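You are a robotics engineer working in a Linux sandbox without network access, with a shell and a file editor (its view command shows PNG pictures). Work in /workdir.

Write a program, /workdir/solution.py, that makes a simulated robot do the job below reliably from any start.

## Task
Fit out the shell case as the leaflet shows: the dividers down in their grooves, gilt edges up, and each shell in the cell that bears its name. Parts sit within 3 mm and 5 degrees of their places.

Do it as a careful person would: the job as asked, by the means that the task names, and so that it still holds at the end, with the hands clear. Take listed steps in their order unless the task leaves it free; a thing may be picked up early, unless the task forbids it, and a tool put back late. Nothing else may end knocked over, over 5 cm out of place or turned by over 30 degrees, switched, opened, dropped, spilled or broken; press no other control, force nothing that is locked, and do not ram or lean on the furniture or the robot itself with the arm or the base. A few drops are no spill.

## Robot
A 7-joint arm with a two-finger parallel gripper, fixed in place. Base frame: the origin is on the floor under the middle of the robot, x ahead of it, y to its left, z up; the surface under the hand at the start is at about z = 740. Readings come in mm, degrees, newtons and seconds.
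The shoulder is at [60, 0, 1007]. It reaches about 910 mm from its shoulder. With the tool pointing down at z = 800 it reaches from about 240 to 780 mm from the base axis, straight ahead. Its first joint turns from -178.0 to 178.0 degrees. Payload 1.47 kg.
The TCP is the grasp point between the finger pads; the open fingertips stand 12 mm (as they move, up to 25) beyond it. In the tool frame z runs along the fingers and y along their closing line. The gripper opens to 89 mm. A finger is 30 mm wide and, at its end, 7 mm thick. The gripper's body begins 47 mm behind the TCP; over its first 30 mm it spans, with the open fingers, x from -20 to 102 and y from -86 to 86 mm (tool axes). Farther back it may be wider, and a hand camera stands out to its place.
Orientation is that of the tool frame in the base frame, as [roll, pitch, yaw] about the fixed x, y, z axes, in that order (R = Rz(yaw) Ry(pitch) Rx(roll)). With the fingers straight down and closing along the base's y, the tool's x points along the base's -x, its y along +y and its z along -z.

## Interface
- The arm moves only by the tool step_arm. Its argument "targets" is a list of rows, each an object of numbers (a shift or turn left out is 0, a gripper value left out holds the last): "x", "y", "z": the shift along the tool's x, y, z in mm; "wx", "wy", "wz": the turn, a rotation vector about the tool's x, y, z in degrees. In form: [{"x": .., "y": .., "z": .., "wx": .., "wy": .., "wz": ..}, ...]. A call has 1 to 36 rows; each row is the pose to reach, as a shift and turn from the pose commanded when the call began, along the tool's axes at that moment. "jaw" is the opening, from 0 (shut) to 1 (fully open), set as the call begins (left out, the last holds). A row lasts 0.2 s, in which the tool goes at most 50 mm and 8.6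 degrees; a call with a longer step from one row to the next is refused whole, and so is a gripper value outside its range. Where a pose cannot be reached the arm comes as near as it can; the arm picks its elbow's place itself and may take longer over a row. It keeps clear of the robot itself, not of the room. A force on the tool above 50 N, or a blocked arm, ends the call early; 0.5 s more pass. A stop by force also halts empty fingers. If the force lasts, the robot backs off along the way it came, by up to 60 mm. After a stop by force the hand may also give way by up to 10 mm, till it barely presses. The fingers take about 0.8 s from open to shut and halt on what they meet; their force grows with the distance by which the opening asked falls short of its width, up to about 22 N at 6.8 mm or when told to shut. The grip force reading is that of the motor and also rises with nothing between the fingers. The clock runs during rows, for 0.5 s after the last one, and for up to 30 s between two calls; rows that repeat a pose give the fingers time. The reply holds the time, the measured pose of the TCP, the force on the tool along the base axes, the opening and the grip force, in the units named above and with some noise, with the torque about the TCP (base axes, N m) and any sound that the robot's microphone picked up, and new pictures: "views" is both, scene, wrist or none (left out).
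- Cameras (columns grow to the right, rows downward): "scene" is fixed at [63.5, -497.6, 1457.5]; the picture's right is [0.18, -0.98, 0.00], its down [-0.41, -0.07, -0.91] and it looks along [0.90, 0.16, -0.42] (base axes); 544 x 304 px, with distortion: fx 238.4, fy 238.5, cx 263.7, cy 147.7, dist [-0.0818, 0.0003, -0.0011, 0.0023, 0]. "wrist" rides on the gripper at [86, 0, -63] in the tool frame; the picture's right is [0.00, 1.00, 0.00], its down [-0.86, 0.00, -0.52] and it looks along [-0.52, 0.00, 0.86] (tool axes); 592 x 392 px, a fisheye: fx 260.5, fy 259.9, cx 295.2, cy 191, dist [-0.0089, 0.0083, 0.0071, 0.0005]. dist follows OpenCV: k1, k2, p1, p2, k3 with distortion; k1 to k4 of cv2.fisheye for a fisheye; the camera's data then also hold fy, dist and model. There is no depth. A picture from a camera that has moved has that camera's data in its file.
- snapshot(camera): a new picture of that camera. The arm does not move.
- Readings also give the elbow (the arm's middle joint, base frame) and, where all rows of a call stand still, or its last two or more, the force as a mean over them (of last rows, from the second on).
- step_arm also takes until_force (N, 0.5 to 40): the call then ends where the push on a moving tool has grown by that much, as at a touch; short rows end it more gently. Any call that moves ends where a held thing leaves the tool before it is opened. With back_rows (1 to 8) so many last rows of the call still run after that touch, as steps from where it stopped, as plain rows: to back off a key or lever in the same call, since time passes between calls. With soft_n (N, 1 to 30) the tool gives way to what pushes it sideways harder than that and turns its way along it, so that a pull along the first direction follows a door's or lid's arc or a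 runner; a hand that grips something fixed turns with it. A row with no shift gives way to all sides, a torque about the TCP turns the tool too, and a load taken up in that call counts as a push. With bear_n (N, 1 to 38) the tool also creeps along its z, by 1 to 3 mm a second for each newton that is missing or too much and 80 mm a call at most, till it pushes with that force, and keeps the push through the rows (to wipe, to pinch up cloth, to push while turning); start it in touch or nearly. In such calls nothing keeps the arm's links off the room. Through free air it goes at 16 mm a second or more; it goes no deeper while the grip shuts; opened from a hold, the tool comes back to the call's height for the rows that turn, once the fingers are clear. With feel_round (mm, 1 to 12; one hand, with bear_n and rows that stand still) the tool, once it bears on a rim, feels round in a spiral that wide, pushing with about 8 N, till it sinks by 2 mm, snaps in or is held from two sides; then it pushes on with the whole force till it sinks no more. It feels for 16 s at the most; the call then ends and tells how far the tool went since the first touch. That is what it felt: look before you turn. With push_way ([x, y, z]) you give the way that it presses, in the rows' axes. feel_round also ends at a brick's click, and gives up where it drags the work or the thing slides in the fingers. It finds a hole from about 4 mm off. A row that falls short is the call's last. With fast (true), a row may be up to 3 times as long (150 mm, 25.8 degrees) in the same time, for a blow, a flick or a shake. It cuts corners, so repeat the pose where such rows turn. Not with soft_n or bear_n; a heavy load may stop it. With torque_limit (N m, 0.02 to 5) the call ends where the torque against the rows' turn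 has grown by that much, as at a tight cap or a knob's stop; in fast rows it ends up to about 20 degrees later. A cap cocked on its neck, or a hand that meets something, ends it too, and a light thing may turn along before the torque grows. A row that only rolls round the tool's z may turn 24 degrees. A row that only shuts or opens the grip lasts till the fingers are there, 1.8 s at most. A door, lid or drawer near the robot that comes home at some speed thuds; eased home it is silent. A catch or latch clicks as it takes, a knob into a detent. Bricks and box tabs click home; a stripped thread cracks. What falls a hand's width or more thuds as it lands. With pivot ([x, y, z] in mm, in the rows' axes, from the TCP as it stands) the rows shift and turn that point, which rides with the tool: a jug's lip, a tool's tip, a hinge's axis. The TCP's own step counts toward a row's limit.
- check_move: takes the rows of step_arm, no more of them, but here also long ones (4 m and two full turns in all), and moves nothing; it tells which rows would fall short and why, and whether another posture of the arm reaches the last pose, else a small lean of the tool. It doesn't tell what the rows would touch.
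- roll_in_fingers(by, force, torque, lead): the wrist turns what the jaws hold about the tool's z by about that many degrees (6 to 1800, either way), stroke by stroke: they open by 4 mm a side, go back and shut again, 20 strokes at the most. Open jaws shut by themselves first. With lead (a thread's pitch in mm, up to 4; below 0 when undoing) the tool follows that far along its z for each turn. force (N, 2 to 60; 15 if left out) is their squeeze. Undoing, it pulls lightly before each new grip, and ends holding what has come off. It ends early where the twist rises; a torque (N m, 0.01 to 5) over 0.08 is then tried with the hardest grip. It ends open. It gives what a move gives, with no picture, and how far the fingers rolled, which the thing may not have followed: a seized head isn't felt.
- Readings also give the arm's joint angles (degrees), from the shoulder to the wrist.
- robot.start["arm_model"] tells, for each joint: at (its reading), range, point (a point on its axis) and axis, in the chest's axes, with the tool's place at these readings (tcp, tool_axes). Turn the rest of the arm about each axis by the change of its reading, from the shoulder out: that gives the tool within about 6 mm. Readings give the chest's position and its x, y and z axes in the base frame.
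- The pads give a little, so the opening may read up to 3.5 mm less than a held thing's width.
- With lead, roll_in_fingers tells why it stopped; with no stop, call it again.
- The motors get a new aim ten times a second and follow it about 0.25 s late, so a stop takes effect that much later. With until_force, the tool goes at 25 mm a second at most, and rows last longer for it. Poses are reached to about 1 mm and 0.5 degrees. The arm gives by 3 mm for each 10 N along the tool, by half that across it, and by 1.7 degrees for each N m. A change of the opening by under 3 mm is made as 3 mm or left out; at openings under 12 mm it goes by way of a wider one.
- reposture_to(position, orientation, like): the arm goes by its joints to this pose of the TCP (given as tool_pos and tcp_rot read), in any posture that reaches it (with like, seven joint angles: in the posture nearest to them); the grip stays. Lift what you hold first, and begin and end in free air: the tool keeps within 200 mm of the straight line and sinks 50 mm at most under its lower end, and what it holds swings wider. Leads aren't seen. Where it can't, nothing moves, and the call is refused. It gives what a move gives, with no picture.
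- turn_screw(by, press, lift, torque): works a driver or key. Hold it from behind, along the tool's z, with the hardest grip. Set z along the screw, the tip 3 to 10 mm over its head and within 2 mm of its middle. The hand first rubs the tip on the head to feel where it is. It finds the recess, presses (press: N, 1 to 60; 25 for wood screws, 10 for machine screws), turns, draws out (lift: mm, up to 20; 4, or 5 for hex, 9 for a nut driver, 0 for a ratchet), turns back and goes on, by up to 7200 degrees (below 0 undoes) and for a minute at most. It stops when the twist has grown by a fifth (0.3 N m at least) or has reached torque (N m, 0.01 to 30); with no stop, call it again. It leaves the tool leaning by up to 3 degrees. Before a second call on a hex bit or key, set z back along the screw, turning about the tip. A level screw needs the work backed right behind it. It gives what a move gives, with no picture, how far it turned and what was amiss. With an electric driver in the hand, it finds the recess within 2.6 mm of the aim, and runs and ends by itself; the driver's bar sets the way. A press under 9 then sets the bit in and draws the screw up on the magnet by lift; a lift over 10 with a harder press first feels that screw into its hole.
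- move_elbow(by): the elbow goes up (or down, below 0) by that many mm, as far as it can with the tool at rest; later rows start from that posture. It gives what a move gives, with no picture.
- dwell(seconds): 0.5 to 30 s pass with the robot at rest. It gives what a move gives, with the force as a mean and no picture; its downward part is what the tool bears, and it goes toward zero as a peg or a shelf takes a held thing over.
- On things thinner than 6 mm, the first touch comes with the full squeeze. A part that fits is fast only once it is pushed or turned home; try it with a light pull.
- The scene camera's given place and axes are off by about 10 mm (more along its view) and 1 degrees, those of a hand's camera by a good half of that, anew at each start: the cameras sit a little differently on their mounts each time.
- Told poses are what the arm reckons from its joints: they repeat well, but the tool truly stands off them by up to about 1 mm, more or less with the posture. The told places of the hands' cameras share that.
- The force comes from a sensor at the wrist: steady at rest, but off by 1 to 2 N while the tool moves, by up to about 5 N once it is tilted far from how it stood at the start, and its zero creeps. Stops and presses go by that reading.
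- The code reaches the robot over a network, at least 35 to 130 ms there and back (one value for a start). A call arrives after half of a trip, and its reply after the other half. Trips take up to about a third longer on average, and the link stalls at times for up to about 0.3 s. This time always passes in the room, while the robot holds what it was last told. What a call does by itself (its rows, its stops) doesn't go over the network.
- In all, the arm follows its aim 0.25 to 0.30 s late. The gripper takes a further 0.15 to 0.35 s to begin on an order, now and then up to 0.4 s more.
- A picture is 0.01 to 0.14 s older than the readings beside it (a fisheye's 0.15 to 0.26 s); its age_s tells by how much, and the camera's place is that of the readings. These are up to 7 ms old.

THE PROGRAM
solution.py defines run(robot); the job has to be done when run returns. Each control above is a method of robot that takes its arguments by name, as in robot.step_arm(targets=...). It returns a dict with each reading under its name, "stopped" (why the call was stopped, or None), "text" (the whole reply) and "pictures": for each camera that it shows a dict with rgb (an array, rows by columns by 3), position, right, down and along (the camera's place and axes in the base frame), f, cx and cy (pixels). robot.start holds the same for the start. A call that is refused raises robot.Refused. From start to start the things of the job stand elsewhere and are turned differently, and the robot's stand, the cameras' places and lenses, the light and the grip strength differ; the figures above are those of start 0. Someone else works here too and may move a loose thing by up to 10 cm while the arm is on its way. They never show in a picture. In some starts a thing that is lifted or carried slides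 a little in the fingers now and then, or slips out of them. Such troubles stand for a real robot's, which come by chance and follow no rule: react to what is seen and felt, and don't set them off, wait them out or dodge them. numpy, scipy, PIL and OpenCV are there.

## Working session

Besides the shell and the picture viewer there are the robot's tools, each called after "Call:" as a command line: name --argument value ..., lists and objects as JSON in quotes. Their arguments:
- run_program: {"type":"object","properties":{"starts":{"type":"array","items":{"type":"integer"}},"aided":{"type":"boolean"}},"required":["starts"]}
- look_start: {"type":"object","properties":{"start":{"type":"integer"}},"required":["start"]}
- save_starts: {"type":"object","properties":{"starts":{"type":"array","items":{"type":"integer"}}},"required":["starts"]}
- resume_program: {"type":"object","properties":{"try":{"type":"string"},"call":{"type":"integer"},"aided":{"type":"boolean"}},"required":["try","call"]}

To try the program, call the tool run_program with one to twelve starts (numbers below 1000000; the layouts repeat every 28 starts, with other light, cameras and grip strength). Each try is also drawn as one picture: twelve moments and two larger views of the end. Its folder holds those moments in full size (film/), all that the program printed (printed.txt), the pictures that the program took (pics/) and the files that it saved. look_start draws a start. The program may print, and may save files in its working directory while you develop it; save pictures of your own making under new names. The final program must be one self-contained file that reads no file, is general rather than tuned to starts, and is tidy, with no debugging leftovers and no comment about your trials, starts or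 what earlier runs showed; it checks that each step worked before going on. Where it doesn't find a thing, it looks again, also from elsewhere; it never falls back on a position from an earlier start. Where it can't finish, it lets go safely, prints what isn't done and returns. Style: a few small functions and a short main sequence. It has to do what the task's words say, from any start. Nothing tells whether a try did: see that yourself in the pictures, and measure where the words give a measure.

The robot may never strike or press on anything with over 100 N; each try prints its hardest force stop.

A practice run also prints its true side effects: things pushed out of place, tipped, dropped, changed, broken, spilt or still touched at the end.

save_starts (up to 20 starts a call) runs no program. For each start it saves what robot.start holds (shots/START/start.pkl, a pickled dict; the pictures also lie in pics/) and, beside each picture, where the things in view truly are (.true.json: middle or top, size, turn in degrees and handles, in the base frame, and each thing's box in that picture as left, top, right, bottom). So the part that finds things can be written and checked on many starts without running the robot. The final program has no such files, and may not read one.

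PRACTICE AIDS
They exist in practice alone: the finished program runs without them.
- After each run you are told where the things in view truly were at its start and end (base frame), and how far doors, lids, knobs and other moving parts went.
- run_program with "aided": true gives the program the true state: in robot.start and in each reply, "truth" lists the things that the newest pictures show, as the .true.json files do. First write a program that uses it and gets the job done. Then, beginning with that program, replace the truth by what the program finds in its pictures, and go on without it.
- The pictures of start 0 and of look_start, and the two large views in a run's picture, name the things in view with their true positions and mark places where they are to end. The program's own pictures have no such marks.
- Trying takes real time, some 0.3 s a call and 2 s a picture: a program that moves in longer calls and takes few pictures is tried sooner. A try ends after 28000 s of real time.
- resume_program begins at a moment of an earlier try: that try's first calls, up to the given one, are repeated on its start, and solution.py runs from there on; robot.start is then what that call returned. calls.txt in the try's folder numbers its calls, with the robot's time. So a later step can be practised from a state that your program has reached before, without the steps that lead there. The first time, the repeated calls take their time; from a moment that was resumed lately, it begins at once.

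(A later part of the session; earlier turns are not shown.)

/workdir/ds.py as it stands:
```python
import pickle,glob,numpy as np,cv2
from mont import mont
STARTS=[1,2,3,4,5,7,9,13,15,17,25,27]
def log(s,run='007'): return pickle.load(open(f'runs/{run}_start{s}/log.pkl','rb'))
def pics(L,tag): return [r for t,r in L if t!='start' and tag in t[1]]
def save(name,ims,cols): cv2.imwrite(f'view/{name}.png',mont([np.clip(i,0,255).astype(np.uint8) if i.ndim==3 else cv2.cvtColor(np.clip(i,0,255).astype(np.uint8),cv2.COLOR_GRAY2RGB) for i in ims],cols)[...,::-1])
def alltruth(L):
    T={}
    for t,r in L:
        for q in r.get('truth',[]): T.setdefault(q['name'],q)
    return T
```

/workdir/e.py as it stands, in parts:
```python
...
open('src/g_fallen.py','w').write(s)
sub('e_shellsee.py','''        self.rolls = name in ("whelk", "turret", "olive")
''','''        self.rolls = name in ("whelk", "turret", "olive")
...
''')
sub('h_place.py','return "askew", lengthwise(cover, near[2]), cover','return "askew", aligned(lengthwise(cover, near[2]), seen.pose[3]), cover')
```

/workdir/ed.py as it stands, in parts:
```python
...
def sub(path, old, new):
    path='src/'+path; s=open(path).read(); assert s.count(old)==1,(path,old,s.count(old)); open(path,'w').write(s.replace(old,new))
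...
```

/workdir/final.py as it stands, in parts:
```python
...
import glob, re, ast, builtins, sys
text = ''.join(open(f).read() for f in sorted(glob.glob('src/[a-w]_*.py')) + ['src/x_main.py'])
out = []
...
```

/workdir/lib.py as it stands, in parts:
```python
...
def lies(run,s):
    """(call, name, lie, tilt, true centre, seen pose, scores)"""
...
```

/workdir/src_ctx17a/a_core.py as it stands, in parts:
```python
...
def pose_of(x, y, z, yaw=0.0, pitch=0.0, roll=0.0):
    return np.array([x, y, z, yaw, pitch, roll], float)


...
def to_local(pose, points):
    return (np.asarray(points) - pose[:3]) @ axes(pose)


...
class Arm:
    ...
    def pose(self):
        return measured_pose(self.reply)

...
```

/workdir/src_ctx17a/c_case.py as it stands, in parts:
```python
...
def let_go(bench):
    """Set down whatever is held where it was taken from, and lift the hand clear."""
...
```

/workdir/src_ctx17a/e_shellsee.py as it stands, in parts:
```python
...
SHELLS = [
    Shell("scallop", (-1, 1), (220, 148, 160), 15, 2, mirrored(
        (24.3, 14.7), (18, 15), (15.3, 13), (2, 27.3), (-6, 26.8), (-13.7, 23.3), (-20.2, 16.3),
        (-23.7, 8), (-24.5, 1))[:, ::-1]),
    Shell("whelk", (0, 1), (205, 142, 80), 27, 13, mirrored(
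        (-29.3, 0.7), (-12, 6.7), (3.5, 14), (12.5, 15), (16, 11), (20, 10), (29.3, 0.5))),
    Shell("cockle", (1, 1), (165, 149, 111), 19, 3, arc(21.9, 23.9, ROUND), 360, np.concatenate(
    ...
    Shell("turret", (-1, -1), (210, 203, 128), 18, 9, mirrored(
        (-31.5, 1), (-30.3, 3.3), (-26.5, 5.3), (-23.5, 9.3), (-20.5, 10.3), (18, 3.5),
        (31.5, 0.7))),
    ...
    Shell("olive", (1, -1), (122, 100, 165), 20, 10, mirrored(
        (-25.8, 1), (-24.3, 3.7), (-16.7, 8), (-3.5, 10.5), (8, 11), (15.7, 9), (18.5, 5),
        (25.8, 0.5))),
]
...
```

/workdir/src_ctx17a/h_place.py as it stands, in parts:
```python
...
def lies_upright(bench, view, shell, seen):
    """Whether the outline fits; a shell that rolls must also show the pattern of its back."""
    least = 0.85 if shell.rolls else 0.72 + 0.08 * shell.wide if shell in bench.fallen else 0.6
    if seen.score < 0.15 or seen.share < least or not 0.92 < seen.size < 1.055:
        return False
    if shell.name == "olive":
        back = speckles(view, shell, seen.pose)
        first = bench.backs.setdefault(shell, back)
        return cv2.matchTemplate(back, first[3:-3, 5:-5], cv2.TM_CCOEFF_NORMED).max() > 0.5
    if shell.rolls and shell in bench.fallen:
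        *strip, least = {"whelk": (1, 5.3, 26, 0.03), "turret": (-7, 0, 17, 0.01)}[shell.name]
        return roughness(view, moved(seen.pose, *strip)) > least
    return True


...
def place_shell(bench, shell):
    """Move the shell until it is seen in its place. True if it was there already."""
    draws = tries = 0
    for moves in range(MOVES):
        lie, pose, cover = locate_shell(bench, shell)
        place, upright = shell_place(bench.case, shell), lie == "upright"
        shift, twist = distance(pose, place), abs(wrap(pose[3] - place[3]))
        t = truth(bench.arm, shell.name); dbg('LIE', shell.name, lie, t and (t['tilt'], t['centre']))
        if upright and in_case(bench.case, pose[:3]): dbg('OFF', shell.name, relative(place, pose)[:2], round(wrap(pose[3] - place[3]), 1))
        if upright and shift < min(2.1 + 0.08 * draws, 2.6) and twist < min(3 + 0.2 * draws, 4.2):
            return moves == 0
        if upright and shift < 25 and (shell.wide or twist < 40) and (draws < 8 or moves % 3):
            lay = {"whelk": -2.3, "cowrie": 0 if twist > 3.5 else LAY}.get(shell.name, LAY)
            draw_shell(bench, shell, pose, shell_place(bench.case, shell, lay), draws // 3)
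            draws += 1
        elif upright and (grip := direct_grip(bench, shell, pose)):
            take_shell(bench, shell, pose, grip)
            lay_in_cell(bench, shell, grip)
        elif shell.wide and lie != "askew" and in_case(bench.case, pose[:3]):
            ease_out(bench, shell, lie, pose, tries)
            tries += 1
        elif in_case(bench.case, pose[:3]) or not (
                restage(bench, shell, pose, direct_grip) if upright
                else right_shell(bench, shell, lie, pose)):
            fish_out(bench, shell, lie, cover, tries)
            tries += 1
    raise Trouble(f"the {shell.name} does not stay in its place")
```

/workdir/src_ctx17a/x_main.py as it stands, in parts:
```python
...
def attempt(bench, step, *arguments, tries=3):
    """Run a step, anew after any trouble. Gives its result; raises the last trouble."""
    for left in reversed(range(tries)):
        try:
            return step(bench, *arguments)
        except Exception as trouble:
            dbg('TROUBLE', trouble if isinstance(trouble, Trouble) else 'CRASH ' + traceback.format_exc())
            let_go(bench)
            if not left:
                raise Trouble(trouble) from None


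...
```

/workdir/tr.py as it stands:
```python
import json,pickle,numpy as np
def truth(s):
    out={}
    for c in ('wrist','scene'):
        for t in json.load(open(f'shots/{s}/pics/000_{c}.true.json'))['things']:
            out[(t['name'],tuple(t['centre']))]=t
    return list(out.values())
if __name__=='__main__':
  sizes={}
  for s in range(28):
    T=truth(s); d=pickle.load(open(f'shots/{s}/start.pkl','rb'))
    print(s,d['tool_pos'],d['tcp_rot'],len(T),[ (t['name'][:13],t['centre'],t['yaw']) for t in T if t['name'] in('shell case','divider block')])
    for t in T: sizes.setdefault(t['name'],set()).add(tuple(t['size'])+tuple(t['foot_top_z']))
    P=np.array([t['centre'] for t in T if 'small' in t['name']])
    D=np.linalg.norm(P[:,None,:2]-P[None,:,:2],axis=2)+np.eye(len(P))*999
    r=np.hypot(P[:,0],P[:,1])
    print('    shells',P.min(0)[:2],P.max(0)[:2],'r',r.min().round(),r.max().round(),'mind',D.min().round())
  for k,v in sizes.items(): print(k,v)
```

```bash
cd /workdir && cat > chk.py <<'E'
import numpy as np,sys
N='scallop whelk cockle cowrie starfish moon turret urchin olive'.split()
CELLS=[(-1,1),(0,1),(1,1),(-1,0),(0,0),(1,0),(-1,-1),(0,-1),(1,-1)]
w=lambda a,p=360:(a+p/2)%p-p/2
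for l in open(sys.argv[1]):
    s,*r=l.split('|'); P=np.array([[float(x) for x in q.split()] for q in r]); c=P[0]
    a=np.radians(c[2]); R=np.array([[np.cos(a),np.sin(a)],[-np.sin(a),np.cos(a)]])
    L=(P[:,:2]-c[:2])@R.T
    dd=[min(np.linalg.norm(p-np.array(g)*k) for k in (1,-1)) for p,g in zip(L[1:5],[(0,34.5)]*2+[(40.5,0)]*2)]
    d=[np.linalg.norm(p-(np.array(k)*[81,69]+[0,-4])) for p,k in zip(L[5:],CELLS)]
    t=np.abs(w(P[5:,2]-c[2]))
    print(s,'dividers %.1f'%max(dd),'shells %.1f mm (%s)'%(max(d),N[np.argmax(d)]),'%d deg (%s)'%(t.max(),N[t.argmax()]),np.round(d,1))
E
cat > e089.txt <<'E'
1020|516 120 -101|550 113 79|482 127 79|509 81 -11|524 160 169|594 187 -98|581 106 -101|565 28 -102|528 200 -100|513 121 -101|496 41 -102|460 214 -101|443 134 -100|429 55 -100
1021|462 262 179|462 228 179|462 297 -1|422 262 89|503 261 89|543 196 179|461 196 180|380 198 178|543 264 178|462 265 179|381 267 179|543 334 180|462 335 179|380 336 179
1022|600 139 -95|634 136 85|565 142 85|597 99 -5|603 179 -5|670 214 -92|666 133 -95|657 52 -95|603 219 -96|596 139 -94|589 59 -95|534 226 -95|527 145 -95|520 64 -94
1023|567 -1 -84|601 3 -84|532 -5 -84|571 -41 6|562 39 6|622 86 -85|632 5 -83|639 -75 -85|554 77 -80|564 -1 -84|570 -81 -85|485 73 -83|495 -10 -84|503 -91 -83
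1024|603 149 -90|637 149 90|568 150 90|603 109 0|603 190 0|668 231 -88|669 150 -90|667 68 -90|600 230 -88|601 149 -90|599 68 -91|531 232 -90|531 150 -90|529 68 -90
1025|560 146 -88|594 147 92|525 145 92|561 106 2|558 187 2|622 230 -86|625 148 -88|627 67 -89|553 227 -89|555 147 -87|558 65 -88|484 225 -88|487 144 -87|490 62 -88
1026|522 243 -92|557 242 88|488 244 88|521 203 -2|524 284 -2|590 322 -91|587 240 -91|584 159 -93|522 324 -92|518 243 -92|514 163 -91|453 327 -92|449 246 -92|446 164 -91
1027|555 200 -90|589 200 90|520 200 90|555 159 0|555 241 0|620 280 -91|621 200 -89|620 119 -91|551 280 -91|552 201 -92|551 119 -89|481 281 -91|482 200 -89|481 116 -90
1028|574 300 -97|608 296 83|540 305 83|569 261 -7|579 341 -7|649 373 -97|640 292 -97|627 212 -98|581 379 -98|571 300 -97|560 220 -99|513 391 -97|501 309 -97|492 229 -97
1029|547 321 175|544 286 -5|550 355 -5|507 325 85|588 317 85|621 248 174|541 254 175|461 264 173|628 317 176|546 324 175|466 333 174|633 387 174|552 394 175|473 401 174
1030|473 50 -175|476 16 5|470 85 5|433 47 95|513 54 95|559 -8 -174|479 -16 -175|399 -21 -175|553 60 -175|472 54 -175|392 49 -175|547 130 -176|468 122 -175|385 117 -175
1036|447 205 93|413 203 93|482 207 93|445 245 -177|450 164 3|388 120 93|381 201 93|376 282 93|455 124 92|450 204 94|447 286 94|525 127 93|522 209 93|515 290 93
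E
python chk.py e089.txt; ls runs/089_start1026/film
```

```text
1020 dividers 1.0 shells 2.0 mm (whelk) 3 deg (scallop) [1.3 2.  0.7 0.5 1.  0.7 0.6 1.3 0.6]
1021 dividers 0.9 shells 2.3 mm (olive) 1 deg (whelk) [1.2 1.  0.4 0.6 1.  0.4 1.3 1.3 2.3]
1022 dividers 0.6 shells 1.8 mm (scallop) 3 deg (scallop) [1.8 1.3 0.9 1.  0.3 0.3 0.3 0.5 0.7]
1023 dividers 0.8 shells 2.2 mm (cowrie) 4 deg (cowrie) [1.2 0.9 1.1 2.2 1.1 1.8 1.4 1.5 1.8]
1024 dividers 1.1 shells 2.2 mm (turret) 2 deg (scallop) [1.  1.4 1.  1.  2.  0.  2.2 1.4 1. ]
1025 dividers 0.8 shells 1.5 mm (starfish) 2 deg (scallop) [0.8 0.3 0.8 0.3 1.5 0.8 0.6 0.5 0.5]
1026 dividers 0.8 shells 1.4 mm (moon) 1 deg (scallop) [0.4 0.7 0.8 1.2 0.1 1.4 1.2 0.5 0.6]
1027 dividers 0.5 shells 3.2 mm (olive) 2 deg (starfish) [1.  1.  0.  1.  1.4 0.  1.  0.  3.2]
1028 dividers 1.2 shells 2.3 mm (turret) 2 deg (moon) [0.8 1.5 1.7 2.2 1.1 0.2 2.3 0.6 0.6]
1029 dividers 0.8 shells 2.3 mm (whelk) 2 deg (cockle) [1.6 2.3 0.8 0.9 1.7 1.2 1.1 1.4 0.4]
1030 dividers 0.6 shells 2.1 mm (moon) 1 deg (scallop) [0.5 1.3 1.3 1.1 0.7 2.1 0.4 1.5 1.6]
1036 dividers 1.0 shells 2.1 mm (urchin) 1 deg (cowrie) [1.8 1.2 1.9 0.4 1.6 0.3 1.3 2.1 0.7]
00_0s.png
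01_40s.png
02_79s.png
03_113s.png
04_162s.png
05_227s.png
06_352s.png
07_487s.png
08_632s.png
09_742s.png
10_868s.png
11_964s.png
```

View /workdir/runs/089_start1026/film.png

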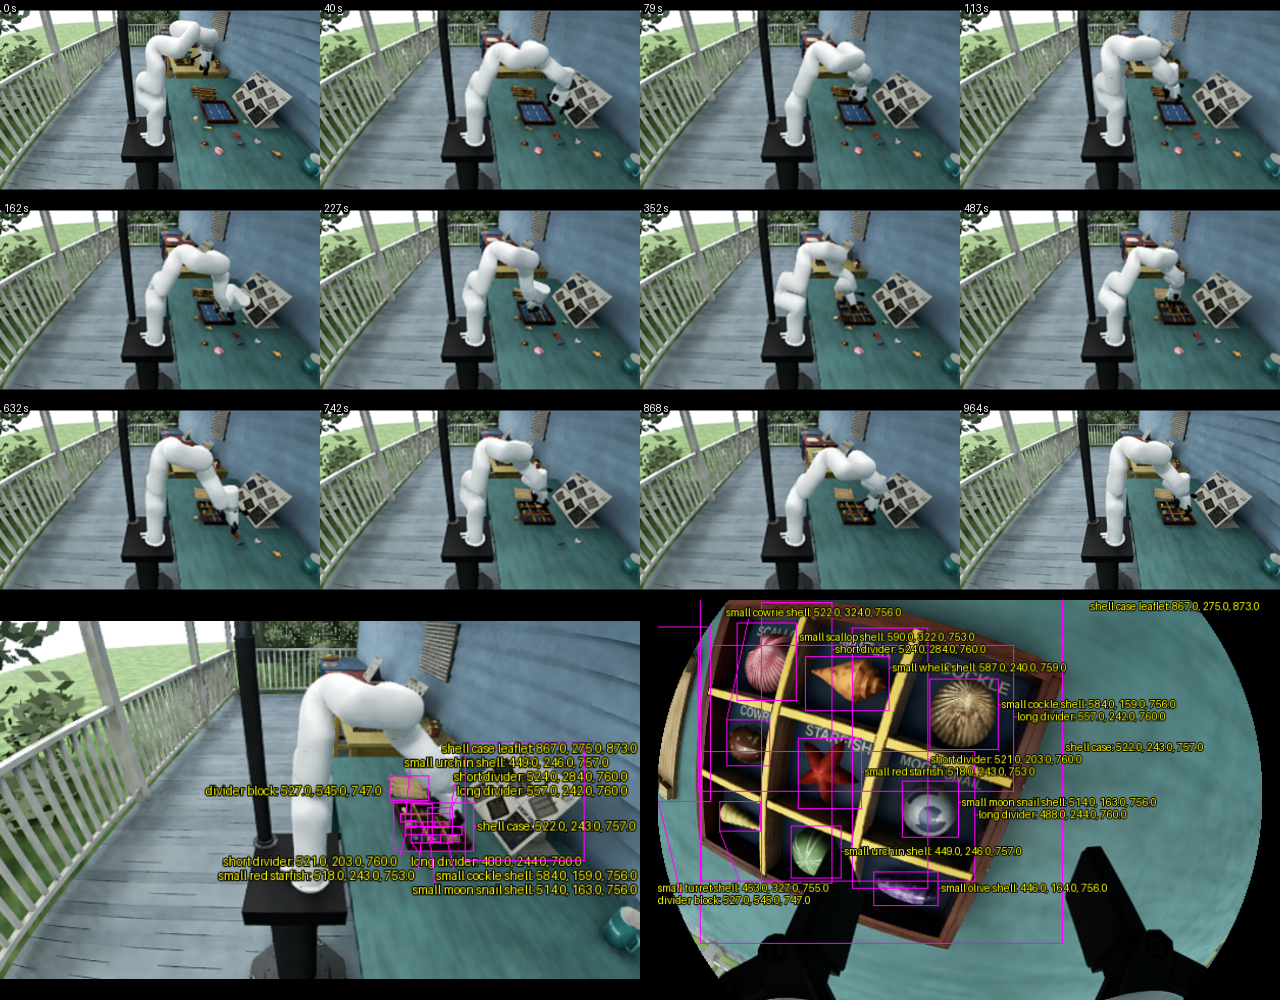

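```bash
cd /workdir && cat > e085.txt <<'E'
1009|567 157 173|563 123 -7|572 192 -7|527 162 83|607 152 83|640 82 170|559 91 172|479 104 171|648 150 172|567 161 173|487 173 170|657 219 173|577 230 173|495 240 172
1010|628 215 -169|635 181 11|621 249 11|588 207 101|668 223 101|719 167 -170|639 150 -168|561 136 -169|705 234 -168|626 218 -169|548 201 -168|694 302 -169|613 286 -168|533 270 -169
1011|388 74 94|354 71 94|423 76 94|386 115 4|391 33 4|330 -11 93|323 70 94|318 151 94|399 -6 95|391 73 94|387 154 94|468 -2 94|461 80 94|455 160 94
1012|595 303 -92|629 303 88|561 304 88|594 263 -2|597 344 -2|661 383 -92|661 301 -92|657 220 -91|594 384 -92|591 302 -91|590 222 -93|524 388 -92|522 305 -92|520 225 -92
1013|494 272 -180|494 238 -180|494 307 0|454 273 90|535 272 90|575 208 -177|494 206 179|413 207 -180|575 276 -179|493 275 -180|413 278 -179|576 346 179|493 346 180|413 345 -180
1014|595 209 -89|629 210 91|561 208 91|596 169 1|595 250 -179|659 292 -87|661 210 -87|663 129 -89|590 290 -91|592 210 -89|593 128 -89|520 289 -89|522 207 -89|523 127 -88
1015|604 -1 -90|638 0 -90|569 0 -90|604 -41 0|604 40 0|668 80 -88|670 -1 -89|669 -82 -91|602 80 -90|601 0 -90|601 -82 -88|531 82 -90|533 0 -90|531 -81 -91
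1016|429 340 -90|463 341 90|394 341 90|429 300 0|429 381 0|493 422 -91|495 340 -89|494 260 -90|425 421 -91|425 341 -90|425 260 -90|356 422 -90|355 340 -90|356 259 -90
1017|541 297 -97|575 293 83|507 301 83|536 257 -7|546 337 -7|615 371 -95|607 289 -97|596 209 -98|546 376 -99|538 296 -97|528 218 -96|478 388 -97|469 306 -97|458 226 -96
1018|554 250 -90|588 250 90|520 250 90|554 210 0|554 290 0|618 330 -89|620 249 -90|619 168 -90|550 330 -89|551 249 -89|551 169 -88|481 332 -90|482 250 -90|481 168 -91
1019|551 139 -89|586 140 91|516 138 91|552 99 1|550 180 1|615 222 -86|618 140 -88|618 60 -88|546 219 -88|548 139 -87|549 58 -88|476 220 -89|477 137 -89|480 56 -89
E
python chk.py e085.txt; python - <<'E'
import numpy as np
np.set_printoptions(precision=1,suppress=True)
N='scallop whelk cockle cowrie starfish moon turret urchin olive'.split()
CELLS=np.array([(-1,1),(0,1),(1,1),(-1,0),(0,0),(1,0),(-1,-1),(0,-1),(1,-1)])
w=lambda a,p=360:(a+p/2)%p-p/2
O=[]
for l in open('e085.txt').readlines()+open('e089.txt').readlines():
    s,*r=l.split('|'); P=np.array([[float(x) for x in q.split()] for q in r]); c=P[0].copy(); c[:2]=P[:5,:2].mean(0)
    a=np.radians(c[2]); R=np.array([[np.cos(a),np.sin(a)],[-np.sin(a),np.cos(a)]])
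    L=(P[5:,:2]-c[:2])@R.T-(CELLS*[81,69]+[0,-4]); O.append(np.c_[L,w(P[5:,2]-c[2])])
O=np.array(O)
for i,n in enumerate(N): print(n,'mean',O[:,i].mean(0),'sd',O[:,i].std(0),'max',np.hypot(*O[:,i,:2].T).max().round(1),np.abs(O[:,i,2]).max())
E
python - <<'E'
import glob,re,numpy as np
np.set_printoptions(precision=1,suppress=True)
D={}
for f in [f for r in ('076','082','083') for f in glob.glob(f'/workdir/runs/{r}_*/dbg.txt')]:
    last={}
    for l in open(f):
        m=re.match(r'\d+ OFF (.*?) \[(.*)\] (.*)',l)
        if m: last[m[1]]=[*map(float,m[2].split()),float(m[3])]
    for k,v in last.items(): D.setdefault(k,[]).append(v)
for k,v in D.items():
    v=np.array(v); r=np.hypot(v[:,0],v[:,1]); v=v[r<3]; r=r[r<3]; print(k,len(v),v.mean(0),v.std(0),np.sort(r)[-6:],np.sort(np.abs(v[:,2]))[-4:])
E
```

```text
1009 dividers 1.1 shells 2.2 mm (moon) 3 deg (scallop) [0.8 1.5 1.7 1.1 0.5 2.2 0.9 1.2 0.8]
1010 dividers 0.4 shells 2.5 mm (moon) 1 deg (scallop) [1.  1.8 0.3 1.8 1.5 2.5 0.4 1.3 2. ]
1011 dividers 1.0 shells 1.6 mm (starfish) 1 deg (scallop) [1.2 0.6 0.9 1.5 1.6 1.3 1.6 0.9 0.2]
1012 dividers 1.3 shells 2.2 mm (scallop) 1 deg (cockle) [2.2 1.1 0.3 0.2 1.1 1.8 1.7 0.5 0.9]
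1013 dividers 1.1 shells 2.0 mm (moon) 3 deg (scallop) [1.  1.  0.  0.  1.4 2.  1.4 1.4 0. ]
1014 dividers 0.9 shells 1.6 mm (cockle) 2 deg (scallop) [1.  1.  1.6 0.4 1.5 0.6 0.7 0.7 0.5]
1015 dividers 1.1 shells 2.2 mm (urchin) 2 deg (scallop) [1.  1.  0.  2.  1.4 1.  2.  2.2 1. ]
1016 dividers 1.1 shells 1.4 mm (scallop) 1 deg (scallop) [1.4 1.  1.  0.  1.  1.  1.  1.  0. ]
1017 dividers 0.3 shells 2.1 mm (cowrie) 2 deg (scallop) [1.6 1.5 0.5 2.1 1.8 1.2 1.8 0.5 0.8]
1018 dividers 0.5 shells 1.4 mm (whelk) 2 deg (moon) [1.4 1.4 1.  1.  1.4 1.  1.  1.  1. ]
1019 dividers 0.6 shells 2.0 mm (whelk) 3 deg (scallop) [1.  2.  1.  1.  1.  0.6 1.4 1.2 0.9]
scallop mean [-0.  -0.4  0.7] sd [0.7 0.8 1.7] max 2.2 3.0
whelk mean [0.4 1.2 0.3] sd [0.5 0.5 0.7] max 2.1 2.0
cockle mean [ 0.2 -0.1 -0.5] sd [0.5 0.8 0.8] max 2.3 2.0
cowrie mean [0.7 0.5 0. ] sd [0.7 0.7 1.4] max 2.7 4.0
starfish mean [0.3 0.8 0.2] sd [0.8 0.6 0.7] max 2.2 2.0
moon mean [ 0. -0.  0.] sd [0.5 1.1 1.2] max 2.5 3.0
turret mean [-0.5 -0.1 -0.1] sd [0.8 0.7 0.5] max 2.0 1.0
urchin mean [0.4 0.  0.2] sd [0.8 0.9 0.4] max 2.2 1.0
olive mean [0.7 0.  0.1] sd [0.9 0.6 0.7] max 3.1 1.0
cockle 36 [-0.1 -0.1 -1.1] [0.4 0.6 0.7] [0.9 1.  1.1 1.4 1.5 2. ] [1.9 2.1 2.2 2.3]
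moon snail 35 [-0.1 -0.1 -0.1] [0.5 0.7 1.2] [1.1 1.1 1.2 1.5 1.5 1.6] [1.8 2.4 2.4 2.7]
olive 35 [-0.  -0.   0.4] [0.7 0.4 0.7] [1.2 1.3 1.4 1.4 1.6 1.7] [1.3 1.4 1.6 2.5]
whelk 36 [0.3 0.9 0.8] [0.7 0.4 0.8] [1.7 1.7 1.7 1.8 1.8 1.8] [2.  2.1 2.5 2.8]
starfish 36 [0.  0.9 0.1] [0.7 0.6 0.6] [1.7 1.7 1.8 1.8 1.9 1.9] [1.  1.1 1.5 1.8]
urchin 35 [ 0.  0. -0.] [0.5 0.5 0.5] [1.  1.1 1.3 1.5 1.6 1.6] [0.7 0.7 0.8 0.9]
scallop 35 [0.1 0.5 1.3] [0.8 0.8 1.1] [1.7 1.7 1.8 1.8 1.9 2.1] [2.8 2.8 2.8 2.9]
cowrie 36 [ 0.3  0.6 -0.1] [0.5 0.7 1.3] [1.6 1.7 1.8 2.  2.  2.1] [2.3 2.3 2.8 2.9]
turret 36 [ 0.1 -0.2  0.1] [0.8 0.5 0.5] [1.2 1.2 1.2 1.5 1.6 1.7] [0.8 0.9 1.  1.1]
```

```bash
cd /workdir && python - <<'E'
from lib import *
import glob,collections
D=collections.defaultdict(list)
for d in sorted(glob.glob('runs/0[3-8]*_start*')):
    run,s=d[5:8],int(d.split('start')[1])
    try: R=lies(run,s)
    except Exception as e: continue
    seen=set()
    for call,name,lie,tilt,c,p,sc in R:
        if lie=='upright' and tilt<3 and (name,tuple(c)) not in seen and len(p)==4 and p[2]>745:
            seen.add((name,tuple(c)))
            sh=next(q for q in SHELLS if q.name==name); mid=(sh.outline.min(0)+sh.outline.max(0))/2
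            e=to_local(pose_of(*p),c)[:2]-[mid[0],0]
            if np.hypot(*e)<6: D[name].append(np.r_[e,int(run)])
for k,v in D.items():
    v=np.array(v); sh=next(q for q in SHELLS if q.name==k); print(k,len(v),v[:,:2].mean(0),v[:,:2].std(0),'mid',((sh.outline.min(0)+sh.outline.max(0))/2)[:2],sorted(set(v[:,2].astype(int).tolist()))[:3])
E
```

```text
starfish 46 [-0.1  -0.03] [0.61 0.35] mid [ 2.63 -0.  ] [35, 59, 60]
scallop 69 [-0.04 -0.2 ] [0.66 0.46] mid [-0.04 -0.1 ] [35, 59, 61]
whelk 40 [0.42 0.17] [0.55 0.49] mid [-0.07  0.08] [40, 59, 61]
olive 40 [0.63 0.06] [0.51 0.44] mid [ 0.   -0.02] [40, 59, 61]
turret 36 [-0.26  0.32] [0.56 0.42] mid [-0.02 -0.02] [40, 59, 61]
cowrie 67 [0.06 0.08] [0.64 0.49] mid [ 0.05 -0.01] [40, 59, 61]
urchin 36 [0.19 0.14] [0.56 0.35] mid [0. 0.] [59, 61, 71]
moon snail 29 [0.24 0.04] [0.55 0.52] mid [0. 0.] [59, 61, 71]
cockle 27 [0.21 0.04] [0.51 0.4 ] mid [0. 0.] [59, 61, 71]
```

```bash
cd /workdir && python - <<'E'
from lib import *
from tr import truth
for t in truth(0):
    if 'small' in t['name']:
        sh=next(q for q in SHELLS if q.name in t['name']); print(t['name'],t['size'],np.ptp(sh.outline[:,:2],axis=0), sh.outline[:,0].min().round(1), sh.outline[:,0].max().round(1))
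E
grep -n "OFF\|draw turn" runs/083_start38[0-4]/dbg.txt | wc -l
```

```text
small scallop shell [55.0, 49.0, 15.0] [54.52 48.8 ] -27.3 27.2
small whelk shell [58.0, 28.0, 27.0] [58.46 29.84] -29.3 29.2
small cockle shell [44.0, 48.0, 19.0] [43.8 47.8] -21.9 21.9
small cowrie shell [49.0, 32.0, 20.0] [47.5  30.57] -23.7 23.8
small red starfish [52.0, 54.0, 14.0] [49.75 52.31] -22.2 27.5
small moon snail shell [40.0, 40.0, 21.0] [39.8 39.8] -19.9 19.9
small turret shell [64.0, 19.0, 18.0] [62.96 20.43] -31.5 31.5
small urchin shell [42.0, 42.0, 22.0] [41.8 41.8] -20.9 20.9
small olive shell [51.0, 20.0, 20.0] [51.6  21.95] -25.8 25.8
123
```

```bash
cd /workdir && python - <<'E'
from ed import *
E='e_shellsee.py'
sub(E,'(-29.3, 0.7), (-12, 6.7), (3.5, 14), (12.5, 15), (16, 11), (20, 10), (29.3, 0.5))','(-29.3, 0.6), (-12.5, 6.7), (3, 14), (12, 15), (15.5, 11), (19.5, 10), (29.3, 0.3))')
sub(E,'(-31.5, 1), (-30.3, 3.3), (-26.5, 5.3), (-23.5, 9.3), (-20.5, 10.3), (18, 3.5),','(-31.5, 0.6), (-29.9, 3.3), (-26.1, 5.3), (-23.1, 9.3), (-20.1, 10.3), (18.4, 3.5),')
sub(E,'''(-25.8, 1), (-24.3, 3.7), (-16.7, 8), (-3.5, 10.5), (8, 11), (15.7, 9), (18.5, 5),
        (25.8, 0.5))),''','''(-25.8, 2), (-25, 3.7), (-17.4, 8), (-4.2, 10.5), (7.3, 11), (15, 9), (17.8, 5),
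        (25.8, 0.2))),''')
sub('h_place.py','"whelk": (1, 5.3, 26, 0.03), "turret": (-7, 0, 17, 0.01)','"whelk": (0.6, 5.3, 26, 0.03), "turret": (-6.6, 0, 17, 0.01)')
sub('h_place.py','''        if upright and shift < min(2.1 + 0.08 * draws, 2.6) and twist < min(3 + 0.2 * draws, 4.2):
''','''        slack = min(1.8 + 0.1 * draws, 2.6) if moves else 2.1
        if upright and shift < slack and twist < min(3 + 0.2 * draws, 4.2):
''')
sub('x_main.py','''            let_go(bench)
            if not left:
''','''            print(f"Trouble: {trouble}")
            let_go(bench)
            if not left:
''')
E
cat > t9.py <<'E'
import glob,pickle,re,numpy as np,collections
from multiprocessing import Pool
def load(d):
    t=''.join(open(f).read() for f in sorted(glob.glob(d+'/[a-w]_*.py')))
    g={}; exec(t,g); return g
A,B=load('src_ctx17a'),load('src')
def one(d):
    L={t[0]:r for t,r in pickle.load(open(d+'/log.pkl','rb')) if t!='start'}; S=pickle.load(open(d+'/states.pkl','rb')); last={}
    for l in open(d+'/dbg.txt'):
        m=re.match(r'(\d+)  see (whelk|turret|olive) \[([\d., -]+)\] \[(.*)\]',l)
        if m: last[m[2]]=(int(m[1]),[float(x) for x in m[4].split()])
    out=[]
    for n,(k,p) in last.items():
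        r=[]
        for G in (A,B):
            sh=next(q for q in G['SHELLS'] if q.name==n); v=G['View'](L[k],L[k]['mount'])
            r.append(G['measure_shell'](v,sh,G['pose_of'](*p[:3]),np.array(S[k]['case'])))
        out.append((n,[*A['relative'](r[0].pose,r[1].pose)[[0,1]],A['wrap'](r[1].pose[3]-r[0].pose[3]),r[0].share,r[1].share,r[0].size,r[1].size]))
    return out
D=collections.defaultdict(list)
with Pool(4) as p:
    for o in p.map(one,sorted(glob.glob('runs/082_*'))+sorted(glob.glob('runs/083_*'))):
        for n,v in o: D[n].append(v)
np.set_printoptions(precision=2,suppress=True)
for n,v in D.items(): v=np.array(v); print(n,len(v),v.mean(0),v.std(0),v.min(0))
E
python t9.py
```

```text
turret 24 [-0.3  -0.    0.02  0.99  0.99  0.99  0.99] [0.03 0.   0.02 0.01 0.01 0.01 0.01] [-0.38 -0.01 -0.02  0.95  0.96  0.97  0.97]
whelk 24 [ 0.38 -0.01  0.09  0.97  0.95  1.01  1.01] [0.03 0.01 0.06 0.02 0.03 0.01 0.01] [ 0.32 -0.03 -0.01  0.93  0.9   1.    1.  ]
olive 24 [ 0.63 -0.   -0.04  0.98  0.96  0.98  0.98] [0.03 0.   0.02 0.02 0.02 0.01 0.01] [ 0.57 -0.01 -0.08  0.94  0.9   0.97  0.97]
```

```bash
cd /workdir && ls && diff -r src_ctx17a src; cat final.py; cat chk.py; cat e089.txt | head -3
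```

```text
__pycache__
avg.pkl
ba0.py
build.sh
cam0.py
caserows.pkl
chk.py
cl.py
col.py
coldata.pkl
dbg.txt
details.pkl
draws.py
drops.py
ds.py
dv.sh
e.py
e085.txt
e089.txt
e1.py
ed.py
explib.py
final.py
final_solution.py
g_endgrip.bak
geo0.py
incell.py
layouts.py
leaflets.pkl
lib.py
mkviews.py
mont.py
mount0.pkl
mounts.pkl
nres.py
offs.py
olives.pkl
pics
plan_test.py
res.py
resume.sh
rl.sh
runs
shellviews.pkl
shots
show.py
slender.pkl
slender_d.pkl
slides.py
solution.py
solution_085.py
solution_089.py
src
src_ctx10a
src_ctx11_start
src_ctx12a
src_ctx13a
src_ctx14a
src_ctx15a
src_ctx16a
src_ctx17_start
src_ctx17a
src_ctx5
src_ctx6
src_ctx7
src_ctx9a
st.py
start0
summ.py
t.py
t1.py
t2.py
t3.py
t4.py
t5.py
t6.py
t7.py
t8.py
t9.py
topviews.pkl
tr.py
truemounts.pkl
view
diff -r src_ctx17a/e_shellsee.py src/e_shellsee.py
72c72
<         (-29.3, 0.7), (-12, 6.7), (3.5, 14), (12.5, 15), (16, 11), (20, 10), (29.3, 0.5))),
---
>         (-29.3, 0.6), (-12.5, 6.7), (3, 14), (12, 15), (15.5, 11), (19.5, 10), (29.3, 0.3))),
87c87
<         (-31.5, 1), (-30.3, 3.3), (-26.5, 5.3), (-23.5, 9.3), (-20.5, 10.3), (18, 3.5),
---
>         (-31.5, 0.6), (-29.9, 3.3), (-26.1, 5.3), (-23.1, 9.3), (-20.1, 10.3), (18.4, 3.5),
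94,95c94,95
<         (-25.8, 1), (-24.3, 3.7), (-16.7, 8), (-3.5, 10.5), (8, 11), (15.7, 9), (18.5, 5),
<         (25.8, 0.5))),
---
>         (-25.8, 2), (-25, 3.7), (-17.4, 8), (-4.2, 10.5), (7.3, 11), (15, 9), (17.8, 5),
>         (25.8, 0.2))),
diff -r src_ctx17a/h_place.py src/h_place.py
45c45
<         *strip, least = {"whelk": (1, 5.3, 26, 0.03), "turret": (-7, 0, 17, 0.01)}[shell.name]
---
>         *strip, least = {"whelk": (0.6, 5.3, 26, 0.03), "turret": (-6.6, 0, 17, 0.01)}[shell.name]
109c109,110
<         if upright and shift < min(2.1 + 0.08 * draws, 2.6) and twist < min(3 + 0.2 * draws, 4.2):
---
>         slack = min(1.8 + 0.1 * draws, 2.6) if moves else 2.1
>         if upright and shift < slack and twist < min(3 + 0.2 * draws, 4.2):
diff -r src_ctx17a/x_main.py src/x_main.py
11a12
>             print(f"Trouble: {trouble}")
# final.py : build the tidy program from the sources, and lint it
import glob, re, ast, builtins, sys
text = ''.join(open(f).read() for f in sorted(glob.glob('src/[a-w]_*.py')) + ['src/x_main.py'])
out = []
for l in text.split('\n'):
    s = l.strip()
    if re.match(r'(dbg|PEEK|DROP|DROP_SHELL|TRUE_DIV)\(', s) or s.startswith('t = truth(') or re.match(r'if .*: dbg\(', s):
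        continue
    out.append(l.replace('range(MOVES)', 'range(30)'))
text = '\n'.join(out).rstrip('\n') + '\n'
assert not re.search(r'dbg|PEEK|DROP|TRUE_|truth|MOVES|traceback|pickle|open\(', text)
tree = ast.parse(text)
loads = [n.id for n in ast.walk(tree) if isinstance(n, ast.Name) and isinstance(n.ctx, ast.Load)]
attrs = [n.attr for n in ast.walk(tree) if isinstance(n, ast.Attribute) and isinstance(n.ctx, ast.Load)]
for n in ast.walk(tree):
    if isinstance(n, ast.FunctionDef):
        if n.name not in loads + attrs and not n.name.startswith('__') and n.name != 'run': print('unused function', n.name)
        st = {m.id for m in ast.walk(n) if isinstance(m, ast.Name) and isinstance(m.ctx, ast.Store)} | {a.arg for a in n.args.args}
        ld = {m.id for m in ast.walk(n) if isinstance(m, ast.Name) and isinstance(m.ctx, ast.Load)}
        for v in st - ld - {'_', 'self'}: print('unused variable', n.name, v)
    if isinstance(n, ast.Attribute) and isinstance(n.ctx, ast.Store) and n.attr not in attrs: print('unused attribute', n.attr)
defined = set(dir(builtins))
for n in ast.walk(tree):
    if isinstance(n, (ast.FunctionDef, ast.ClassDef)): defined.add(n.name)
    if isinstance(n, ast.Name) and isinstance(n.ctx, ast.Store): defined.add(n.id)
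    if isinstance(n, ast.arg): defined.add(n.arg)
    if isinstance(n, ast.alias): defined.add(n.asname or n.name)
    if isinstance(n, ast.ExceptHandler) and n.name: defined.add(n.name)
print('undefined', set(loads) - defined)
for n in tree.body:
    if isinstance(n, ast.Assign):
        for m in ast.walk(n):
            if isinstance(m, ast.Name) and isinstance(m.ctx, ast.Store) and m.id not in loads: print('unused constant', m.id)
L = text.split('\n')
print(len(L), 'lines; over 100:', sum(len(l) > 100 for l in L), 'max', max(map(len, L)))
print('longest functions', sorted(((n.end_lineno - n.lineno + 1, n.name) for n in ast.walk(tree) if isinstance(n, ast.FunctionDef)), reverse=True)[:8])
open(sys.argv[1] if len(sys.argv) > 1 else 'solution.py', 'w').write(text)
import numpy as np,sys
N='scallop whelk cockle cowrie starfish moon turret urchin olive'.split()
CELLS=[(-1,1),(0,1),(1,1),(-1,0),(0,0),(1,0),(-1,-1),(0,-1),(1,-1)]
w=lambda a,p=360:(a+p/2)%p-p/2
for l in open(sys.argv[1]):
    s,*r=l.split('|'); P=np.array([[float(x) for x in q.split()] for q in r]); c=P[0]
    a=np.radians(c[2]); R=np.array([[np.cos(a),np.sin(a)],[-np.sin(a),np.cos(a)]])
    L=(P[:,:2]-c[:2])@R.T
    dd=[min(np.linalg.norm(p-np.array(g)*k) for k in (1,-1)) for p,g in zip(L[1:5],[(0,34.5)]*2+[(40.5,0)]*2)]
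    d=[np.linalg.norm(p-(np.array(k)*[81,69]+[0,-4])) for p,k in zip(L[5:],CELLS)]
    t=np.abs(w(P[5:,2]-c[2]))
    print(s,'dividers %.1f'%max(dd),'shells %.1f mm (%s)'%(max(d),N[np.argmax(d)]),'%d deg (%s)'%(t.max(),N[t.argmax()]),np.round(d,1))
1020|516 120 -101|550 113 79|482 127 79|509 81 -11|524 160 169|594 187 -98|581 106 -101|565 28 -102|528 200 -100|513 121 -101|496 41 -102|460 214 -101|443 134 -100|429 55 -100
1021|462 262 179|462 228 179|462 297 -1|422 262 89|503 261 89|543 196 179|461 196 180|380 198 178|543 264 178|462 265 179|381 267 179|543 334 180|462 335 179|380 336 179
1022|600 139 -95|634 136 85|565 142 85|597 99 -5|603 179 -5|670 214 -92|666 133 -95|657 52 -95|603 219 -96|596 139 -94|589 59 -95|534 226 -95|527 145 -95|520 64 -94
```

```bash
cd /workdir && sed -n 55,125p src/e_shellsee.py; cat t9.py; sed -n 85,140p src/h_place.py; cat src/x_main.py
```

```text
        return [(like, 1, body), (like, -0.7, self.outline - 4 * self.inward)]

    def against(self, ground):
        """A function that tells the shell (1) from this ground (0), in light or shadow."""
        way = unit(self.colour - (self.colour @ unit(ground)) * unit(ground))
        full = min(0.7 * unit(self.colour) @ way, 0.28)
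        return lambda rgb: np.clip(rgb @ way / (np.linalg.norm(rgb, axis=-1) + 20) / full, 0, 1)


Sighting = collections.namedtuple("Sighting", "score share size pose")
BELLIES = {"scallop": (232, 199, 203), "cockle": (205, 203, 175), "cowrie": (135, 119, 106)}
ROUND = range(0, 360, 10)
SHELLS = [
    Shell("scallop", (-1, 1), (220, 148, 160), 15, 2, mirrored(
        (24.3, 14.7), (18, 15), (15.3, 13), (2, 27.3), (-6, 26.8), (-13.7, 23.3), (-20.2, 16.3),
        (-23.7, 8), (-24.5, 1))[:, ::-1]),
    Shell("whelk", (0, 1), (205, 142, 80), 27, 13, mirrored(
        (-29.3, 0.6), (-12.5, 6.7), (3, 14), (12, 15), (15.5, 11), (19.5, 10), (29.3, 0.3))),
    Shell("cockle", (1, 1), (165, 149, 111), 19, 3, arc(21.9, 23.9, ROUND), 360, np.concatenate(
        [arc(21.8 * f, 23.9 * f, np.arange(2.2, 360, 12), y=10.7 * (1 - f))
         for f in np.arange(0.35, 0.83, 0.05)])),
    Shell("cowrie", (-1, 0), (88, 58, 44), 20, 8, mirrored(
        (-23.7, 3), (-21, 8.5), (-15.3, 12.7), (-7, 15.3), (2, 15), (13.3, 12), (19.3, 8),
        (23.8, 2)), 2, [
        (-19.3, 5.3), (8.5, 9), (8.4, 0), (-15.2, 6.7), (13.8, 7.1), (-1.9, 6.5), (-7.9, -1.9)]),
    Shell("starfish", (0, 0), (155, 42, 32), 14, 2.5, fivefold(
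        (27.5, 0), (21.3, 4), (10.2, 7.4), (10.4, 19)), 5, [
        (-13.9, 11.6), (14.1, 0.4), (4.5, -8.1), (-12.4, 5.8), (8.2, -1.9), (-0.7, 8.1),
        (8.8, -16.4)]),
    Shell("moon snail", (1, 0), (160, 176, 190), 21, 6, arc(19.9, 19.9, ROUND), 360, np.r_[
        arc(15.2, 15.2, range(85, 167, 4)), arc(10.1, 10.1, range(230, 358, 8), x=1.9)], -1),
    Shell("turret", (-1, -1), (210, 203, 128), 18, 9, mirrored(
        (-31.5, 0.6), (-29.9, 3.3), (-26.1, 5.3), (-23.1, 9.3), (-20.1, 10.3), (18.4, 3.5),
        (31.5, 0.7))),
    Shell("urchin", (0, -1), (135, 172, 128), 22, 8, arc(20.9, 20.9, ROUND), 360, np.r_[
        fivefold(*np.concatenate([arc(r, r, (3, 21)) for r in (11, 15)])),
        [(14.9, 11.1), (-0.7, -18.9), (18.4, -3.7), (1.6, 7.7), (-5.1, -17.2), (11.7, -6.9),
         (-14.4, -7.2), (7, 11.6)]]),
    Shell("olive", (1, -1), (122, 100, 165), 20, 10, mirrored(
        (-25.8, 2), (-25, 3.7), (-17.4, 8), (-4.2, 10.5), (7.3, 11), (15, 9), (17.8, 5),
        (25.8, 0.2))),
]


def ground_colour(view, pose):
    around = view.colours(grid(pose, 36, 36, 3)).reshape(-1, 3)
    return np.average(around, axis=0, weights=CLOTH(around) + FELT(around) + 1e-9)


def settle(view, shell, solid, pose, telling):
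    """Lay the outline on the edge of the solid patch; gives the share that fits, size and pose."""
    soft = cv2.GaussianBlur(solid(view.colours(grid(pose, 44, 44, 0.5))), (0, 0), 2.6)
    outline = shell.outline[telling(to_world(pose, shell.outline - 2 * shell.inward))]

    def misses(change):
        places = to_world(pose_of(*change[:2], 0, change[2]), outline * (1 + change[3] / 25))
        return np.r_[ndimage.map_coordinates(soft, (places[:, 1::-1].T + 44) * 2, order=1) - 0.6,
                     change / 50]

    best = optimize.least_squares(misses, np.zeros(4), loss="cauchy", f_scale=0.12)
    share = np.sum(np.abs(best.fun[:-4]) < 0.17) / max(len(outline), 50)
    return share, 1 + best.x[3] / 25, moved(pose, *best.x[:2], turn=best.x[2])


def turn_by_marks(view, shell, pose):
    """Of the turns that the outline allows, the one in which the shell's marks show best."""
    dome = grid(np.zeros(6), 32, 32, 0.25)
    bulge = 1 - np.sum((dome[..., :2] / shell.outline[:, :2].max(axis=0)) ** 2, axis=-1)
    dome[..., 2] = (shell.height - shell.level) * np.sqrt(np.maximum(bulge, 0))
    shade = np.log(view.colours(to_world(pose, dome))[..., 1] + 12)
    detail = cv2.GaussianBlur(shade, (0, 0), 1.5) - cv2.GaussianBlur(shade, (0, 0), 8)
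import glob,pickle,re,numpy as np,collections
from multiprocessing import Pool
def load(d):
    t=''.join(open(f).read() for f in sorted(glob.glob(d+'/[a-w]_*.py')))
    g={}; exec(t,g); return g
A,B=load('src_ctx17a'),load('src')
def one(d):
    L={t[0]:r for t,r in pickle.load(open(d+'/log.pkl','rb')) if t!='start'}; S=pickle.load(open(d+'/states.pkl','rb')); last={}
    for l in open(d+'/dbg.txt'):
        m=re.match(r'(\d+)  see (whelk|turret|olive) \[([\d., -]+)\] \[(.*)\]',l)
        if m: last[m[2]]=(int(m[1]),[float(x) for x in m[4].split()])
    out=[]
    for n,(k,p) in last.items():
        r=[]
        for G in (A,B):
            sh=next(q for q in G['SHELLS'] if q.name==n); v=G['View'](L[k],L[k]['mount'])
            r.append(G['measure_shell'](v,sh,G['pose_of'](*p[:3]),np.array(S[k]['case'])))
        out.append((n,[*A['relative'](r[0].pose,r[1].pose)[[0,1]],A['wrap'](r[1].pose[3]-r[0].pose[3]),r[0].share,r[1].share,r[0].size,r[1].size]))
    return out
D=collections.defaultdict(list)
with Pool(4) as p:
    for o in p.map(one,sorted(glob.glob('runs/082_*'))+sorted(glob.glob('runs/083_*'))):
        for n,v in o: D[n].append(v)
np.set_printoptions(precision=2,suppress=True)
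for n,v in D.items(): v=np.array(v); print(n,len(v),v.mean(0),v.std(0),v.min(0))
    last = bench.shells[shell]
    for place in hiding_places(bench, shell):
        for _ in range(3):
            bench.shells[shell] = place
            lie, place, cover = view_shell(bench, shell)
            if distance(place, bench.shells[shell]) < 10:
                break
        bench.shells[shell] = place if lie else last
        if lie:
            bench.fallen |= {shell} if lie != "upright" else set()
            return lie, place, cover
    bench.fallen.add(shell)
    raise Trouble(f"the {shell.name} is not to be seen")


def place_shell(bench, shell):
    """Move the shell until it is seen in its place. True if it was there already."""
    draws = tries = 0
    for moves in range(MOVES):
        lie, pose, cover = locate_shell(bench, shell)
        place, upright = shell_place(bench.case, shell), lie == "upright"
        shift, twist = distance(pose, place), abs(wrap(pose[3] - place[3]))
        t = truth(bench.arm, shell.name); dbg('LIE', shell.name, lie, t and (t['tilt'], t['centre']))
        if upright and in_case(bench.case, pose[:3]): dbg('OFF', shell.name, relative(place, pose)[:2], round(wrap(pose[3] - place[3]), 1))
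        slack = min(1.8 + 0.1 * draws, 2.6) if moves else 2.1
        if upright and shift < slack and twist < min(3 + 0.2 * draws, 4.2):
            return moves == 0
        if upright and shift < 25 and (shell.wide or twist < 40) and (draws < 8 or moves % 3):
            lay = {"whelk": -2.3, "cowrie": 0 if twist > 3.5 else LAY}.get(shell.name, LAY)
            draw_shell(bench, shell, pose, shell_place(bench.case, shell, lay), draws // 3)
            draws += 1
        elif upright and (grip := direct_grip(bench, shell, pose)):
            take_shell(bench, shell, pose, grip)
            lay_in_cell(bench, shell, grip)
        elif shell.wide and lie != "askew" and in_case(bench.case, pose[:3]):
            ease_out(bench, shell, lie, pose, tries)
            tries += 1
        elif in_case(bench.case, pose[:3]) or not (
                restage(bench, shell, pose, direct_grip) if upright
                else right_shell(bench, shell, lie, pose)):
            fish_out(bench, shell, lie, cover, tries)
            tries += 1
    raise Trouble(f"the {shell.name} does not stay in its place")


# ---------------------------------------------------------------- the job

def attempt(bench, step, *arguments, tries=3):
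    """Run a step, anew after any trouble. Gives its result; raises the last trouble."""
    for left in reversed(range(tries)):
        try:
            return step(bench, *arguments)
        except Exception as trouble:
            dbg('TROUBLE', trouble if isinstance(trouble, Trouble) else 'CRASH ' + traceback.format_exc())
            print(f"Trouble: {trouble}")
            let_go(bench)
            if not left:
                raise Trouble(trouble) from None


def lay_out_shells(bench):
    """Go through the shells until a whole round finds them all in place. Gives what is amiss."""
    survey(bench)
    source = np.mean(list(bench.shells.values()), axis=0)
    order = sorted(SHELLS, key=lambda shell: -distance(shell_place(bench.case, shell), source))
    for _ in range(6):
        dbg('ROUND')
        settled, amiss = True, []
        for shell in order:
            try:
                settled &= attempt(bench, place_shell, shell, tries=2)
            except Trouble as trouble:
                amiss.append(f"the {shell.name} is not in its place ({trouble})")
        if settled and not amiss:
            return []
        for kind, groove in GROOVES[2:] * (not settled):
            attempt(bench, pressed_home, kind, groove)
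    return amiss or ["the shells that were moved last are not checked again"]


def run(robot):
    bench = Bench(robot)
    try:
        attempt(bench, get_bearings)
        for index in range(len(GROOVES)):
            attempt(bench, fit_divider, index, tries=6)
        bench.divided = True
        amiss = lay_out_shells(bench)
    except Trouble as trouble:
        amiss = [f"the case is not fitted out ({trouble})"]
    bench.arm.slide(np.r_[bench.arm.aim[:2], max(bench.arm.aim[2], CRUISE), bench.arm.aim[3:]])
    print("Not done: " + "; ".join(amiss) if amiss else "The case is fitted out.")
```

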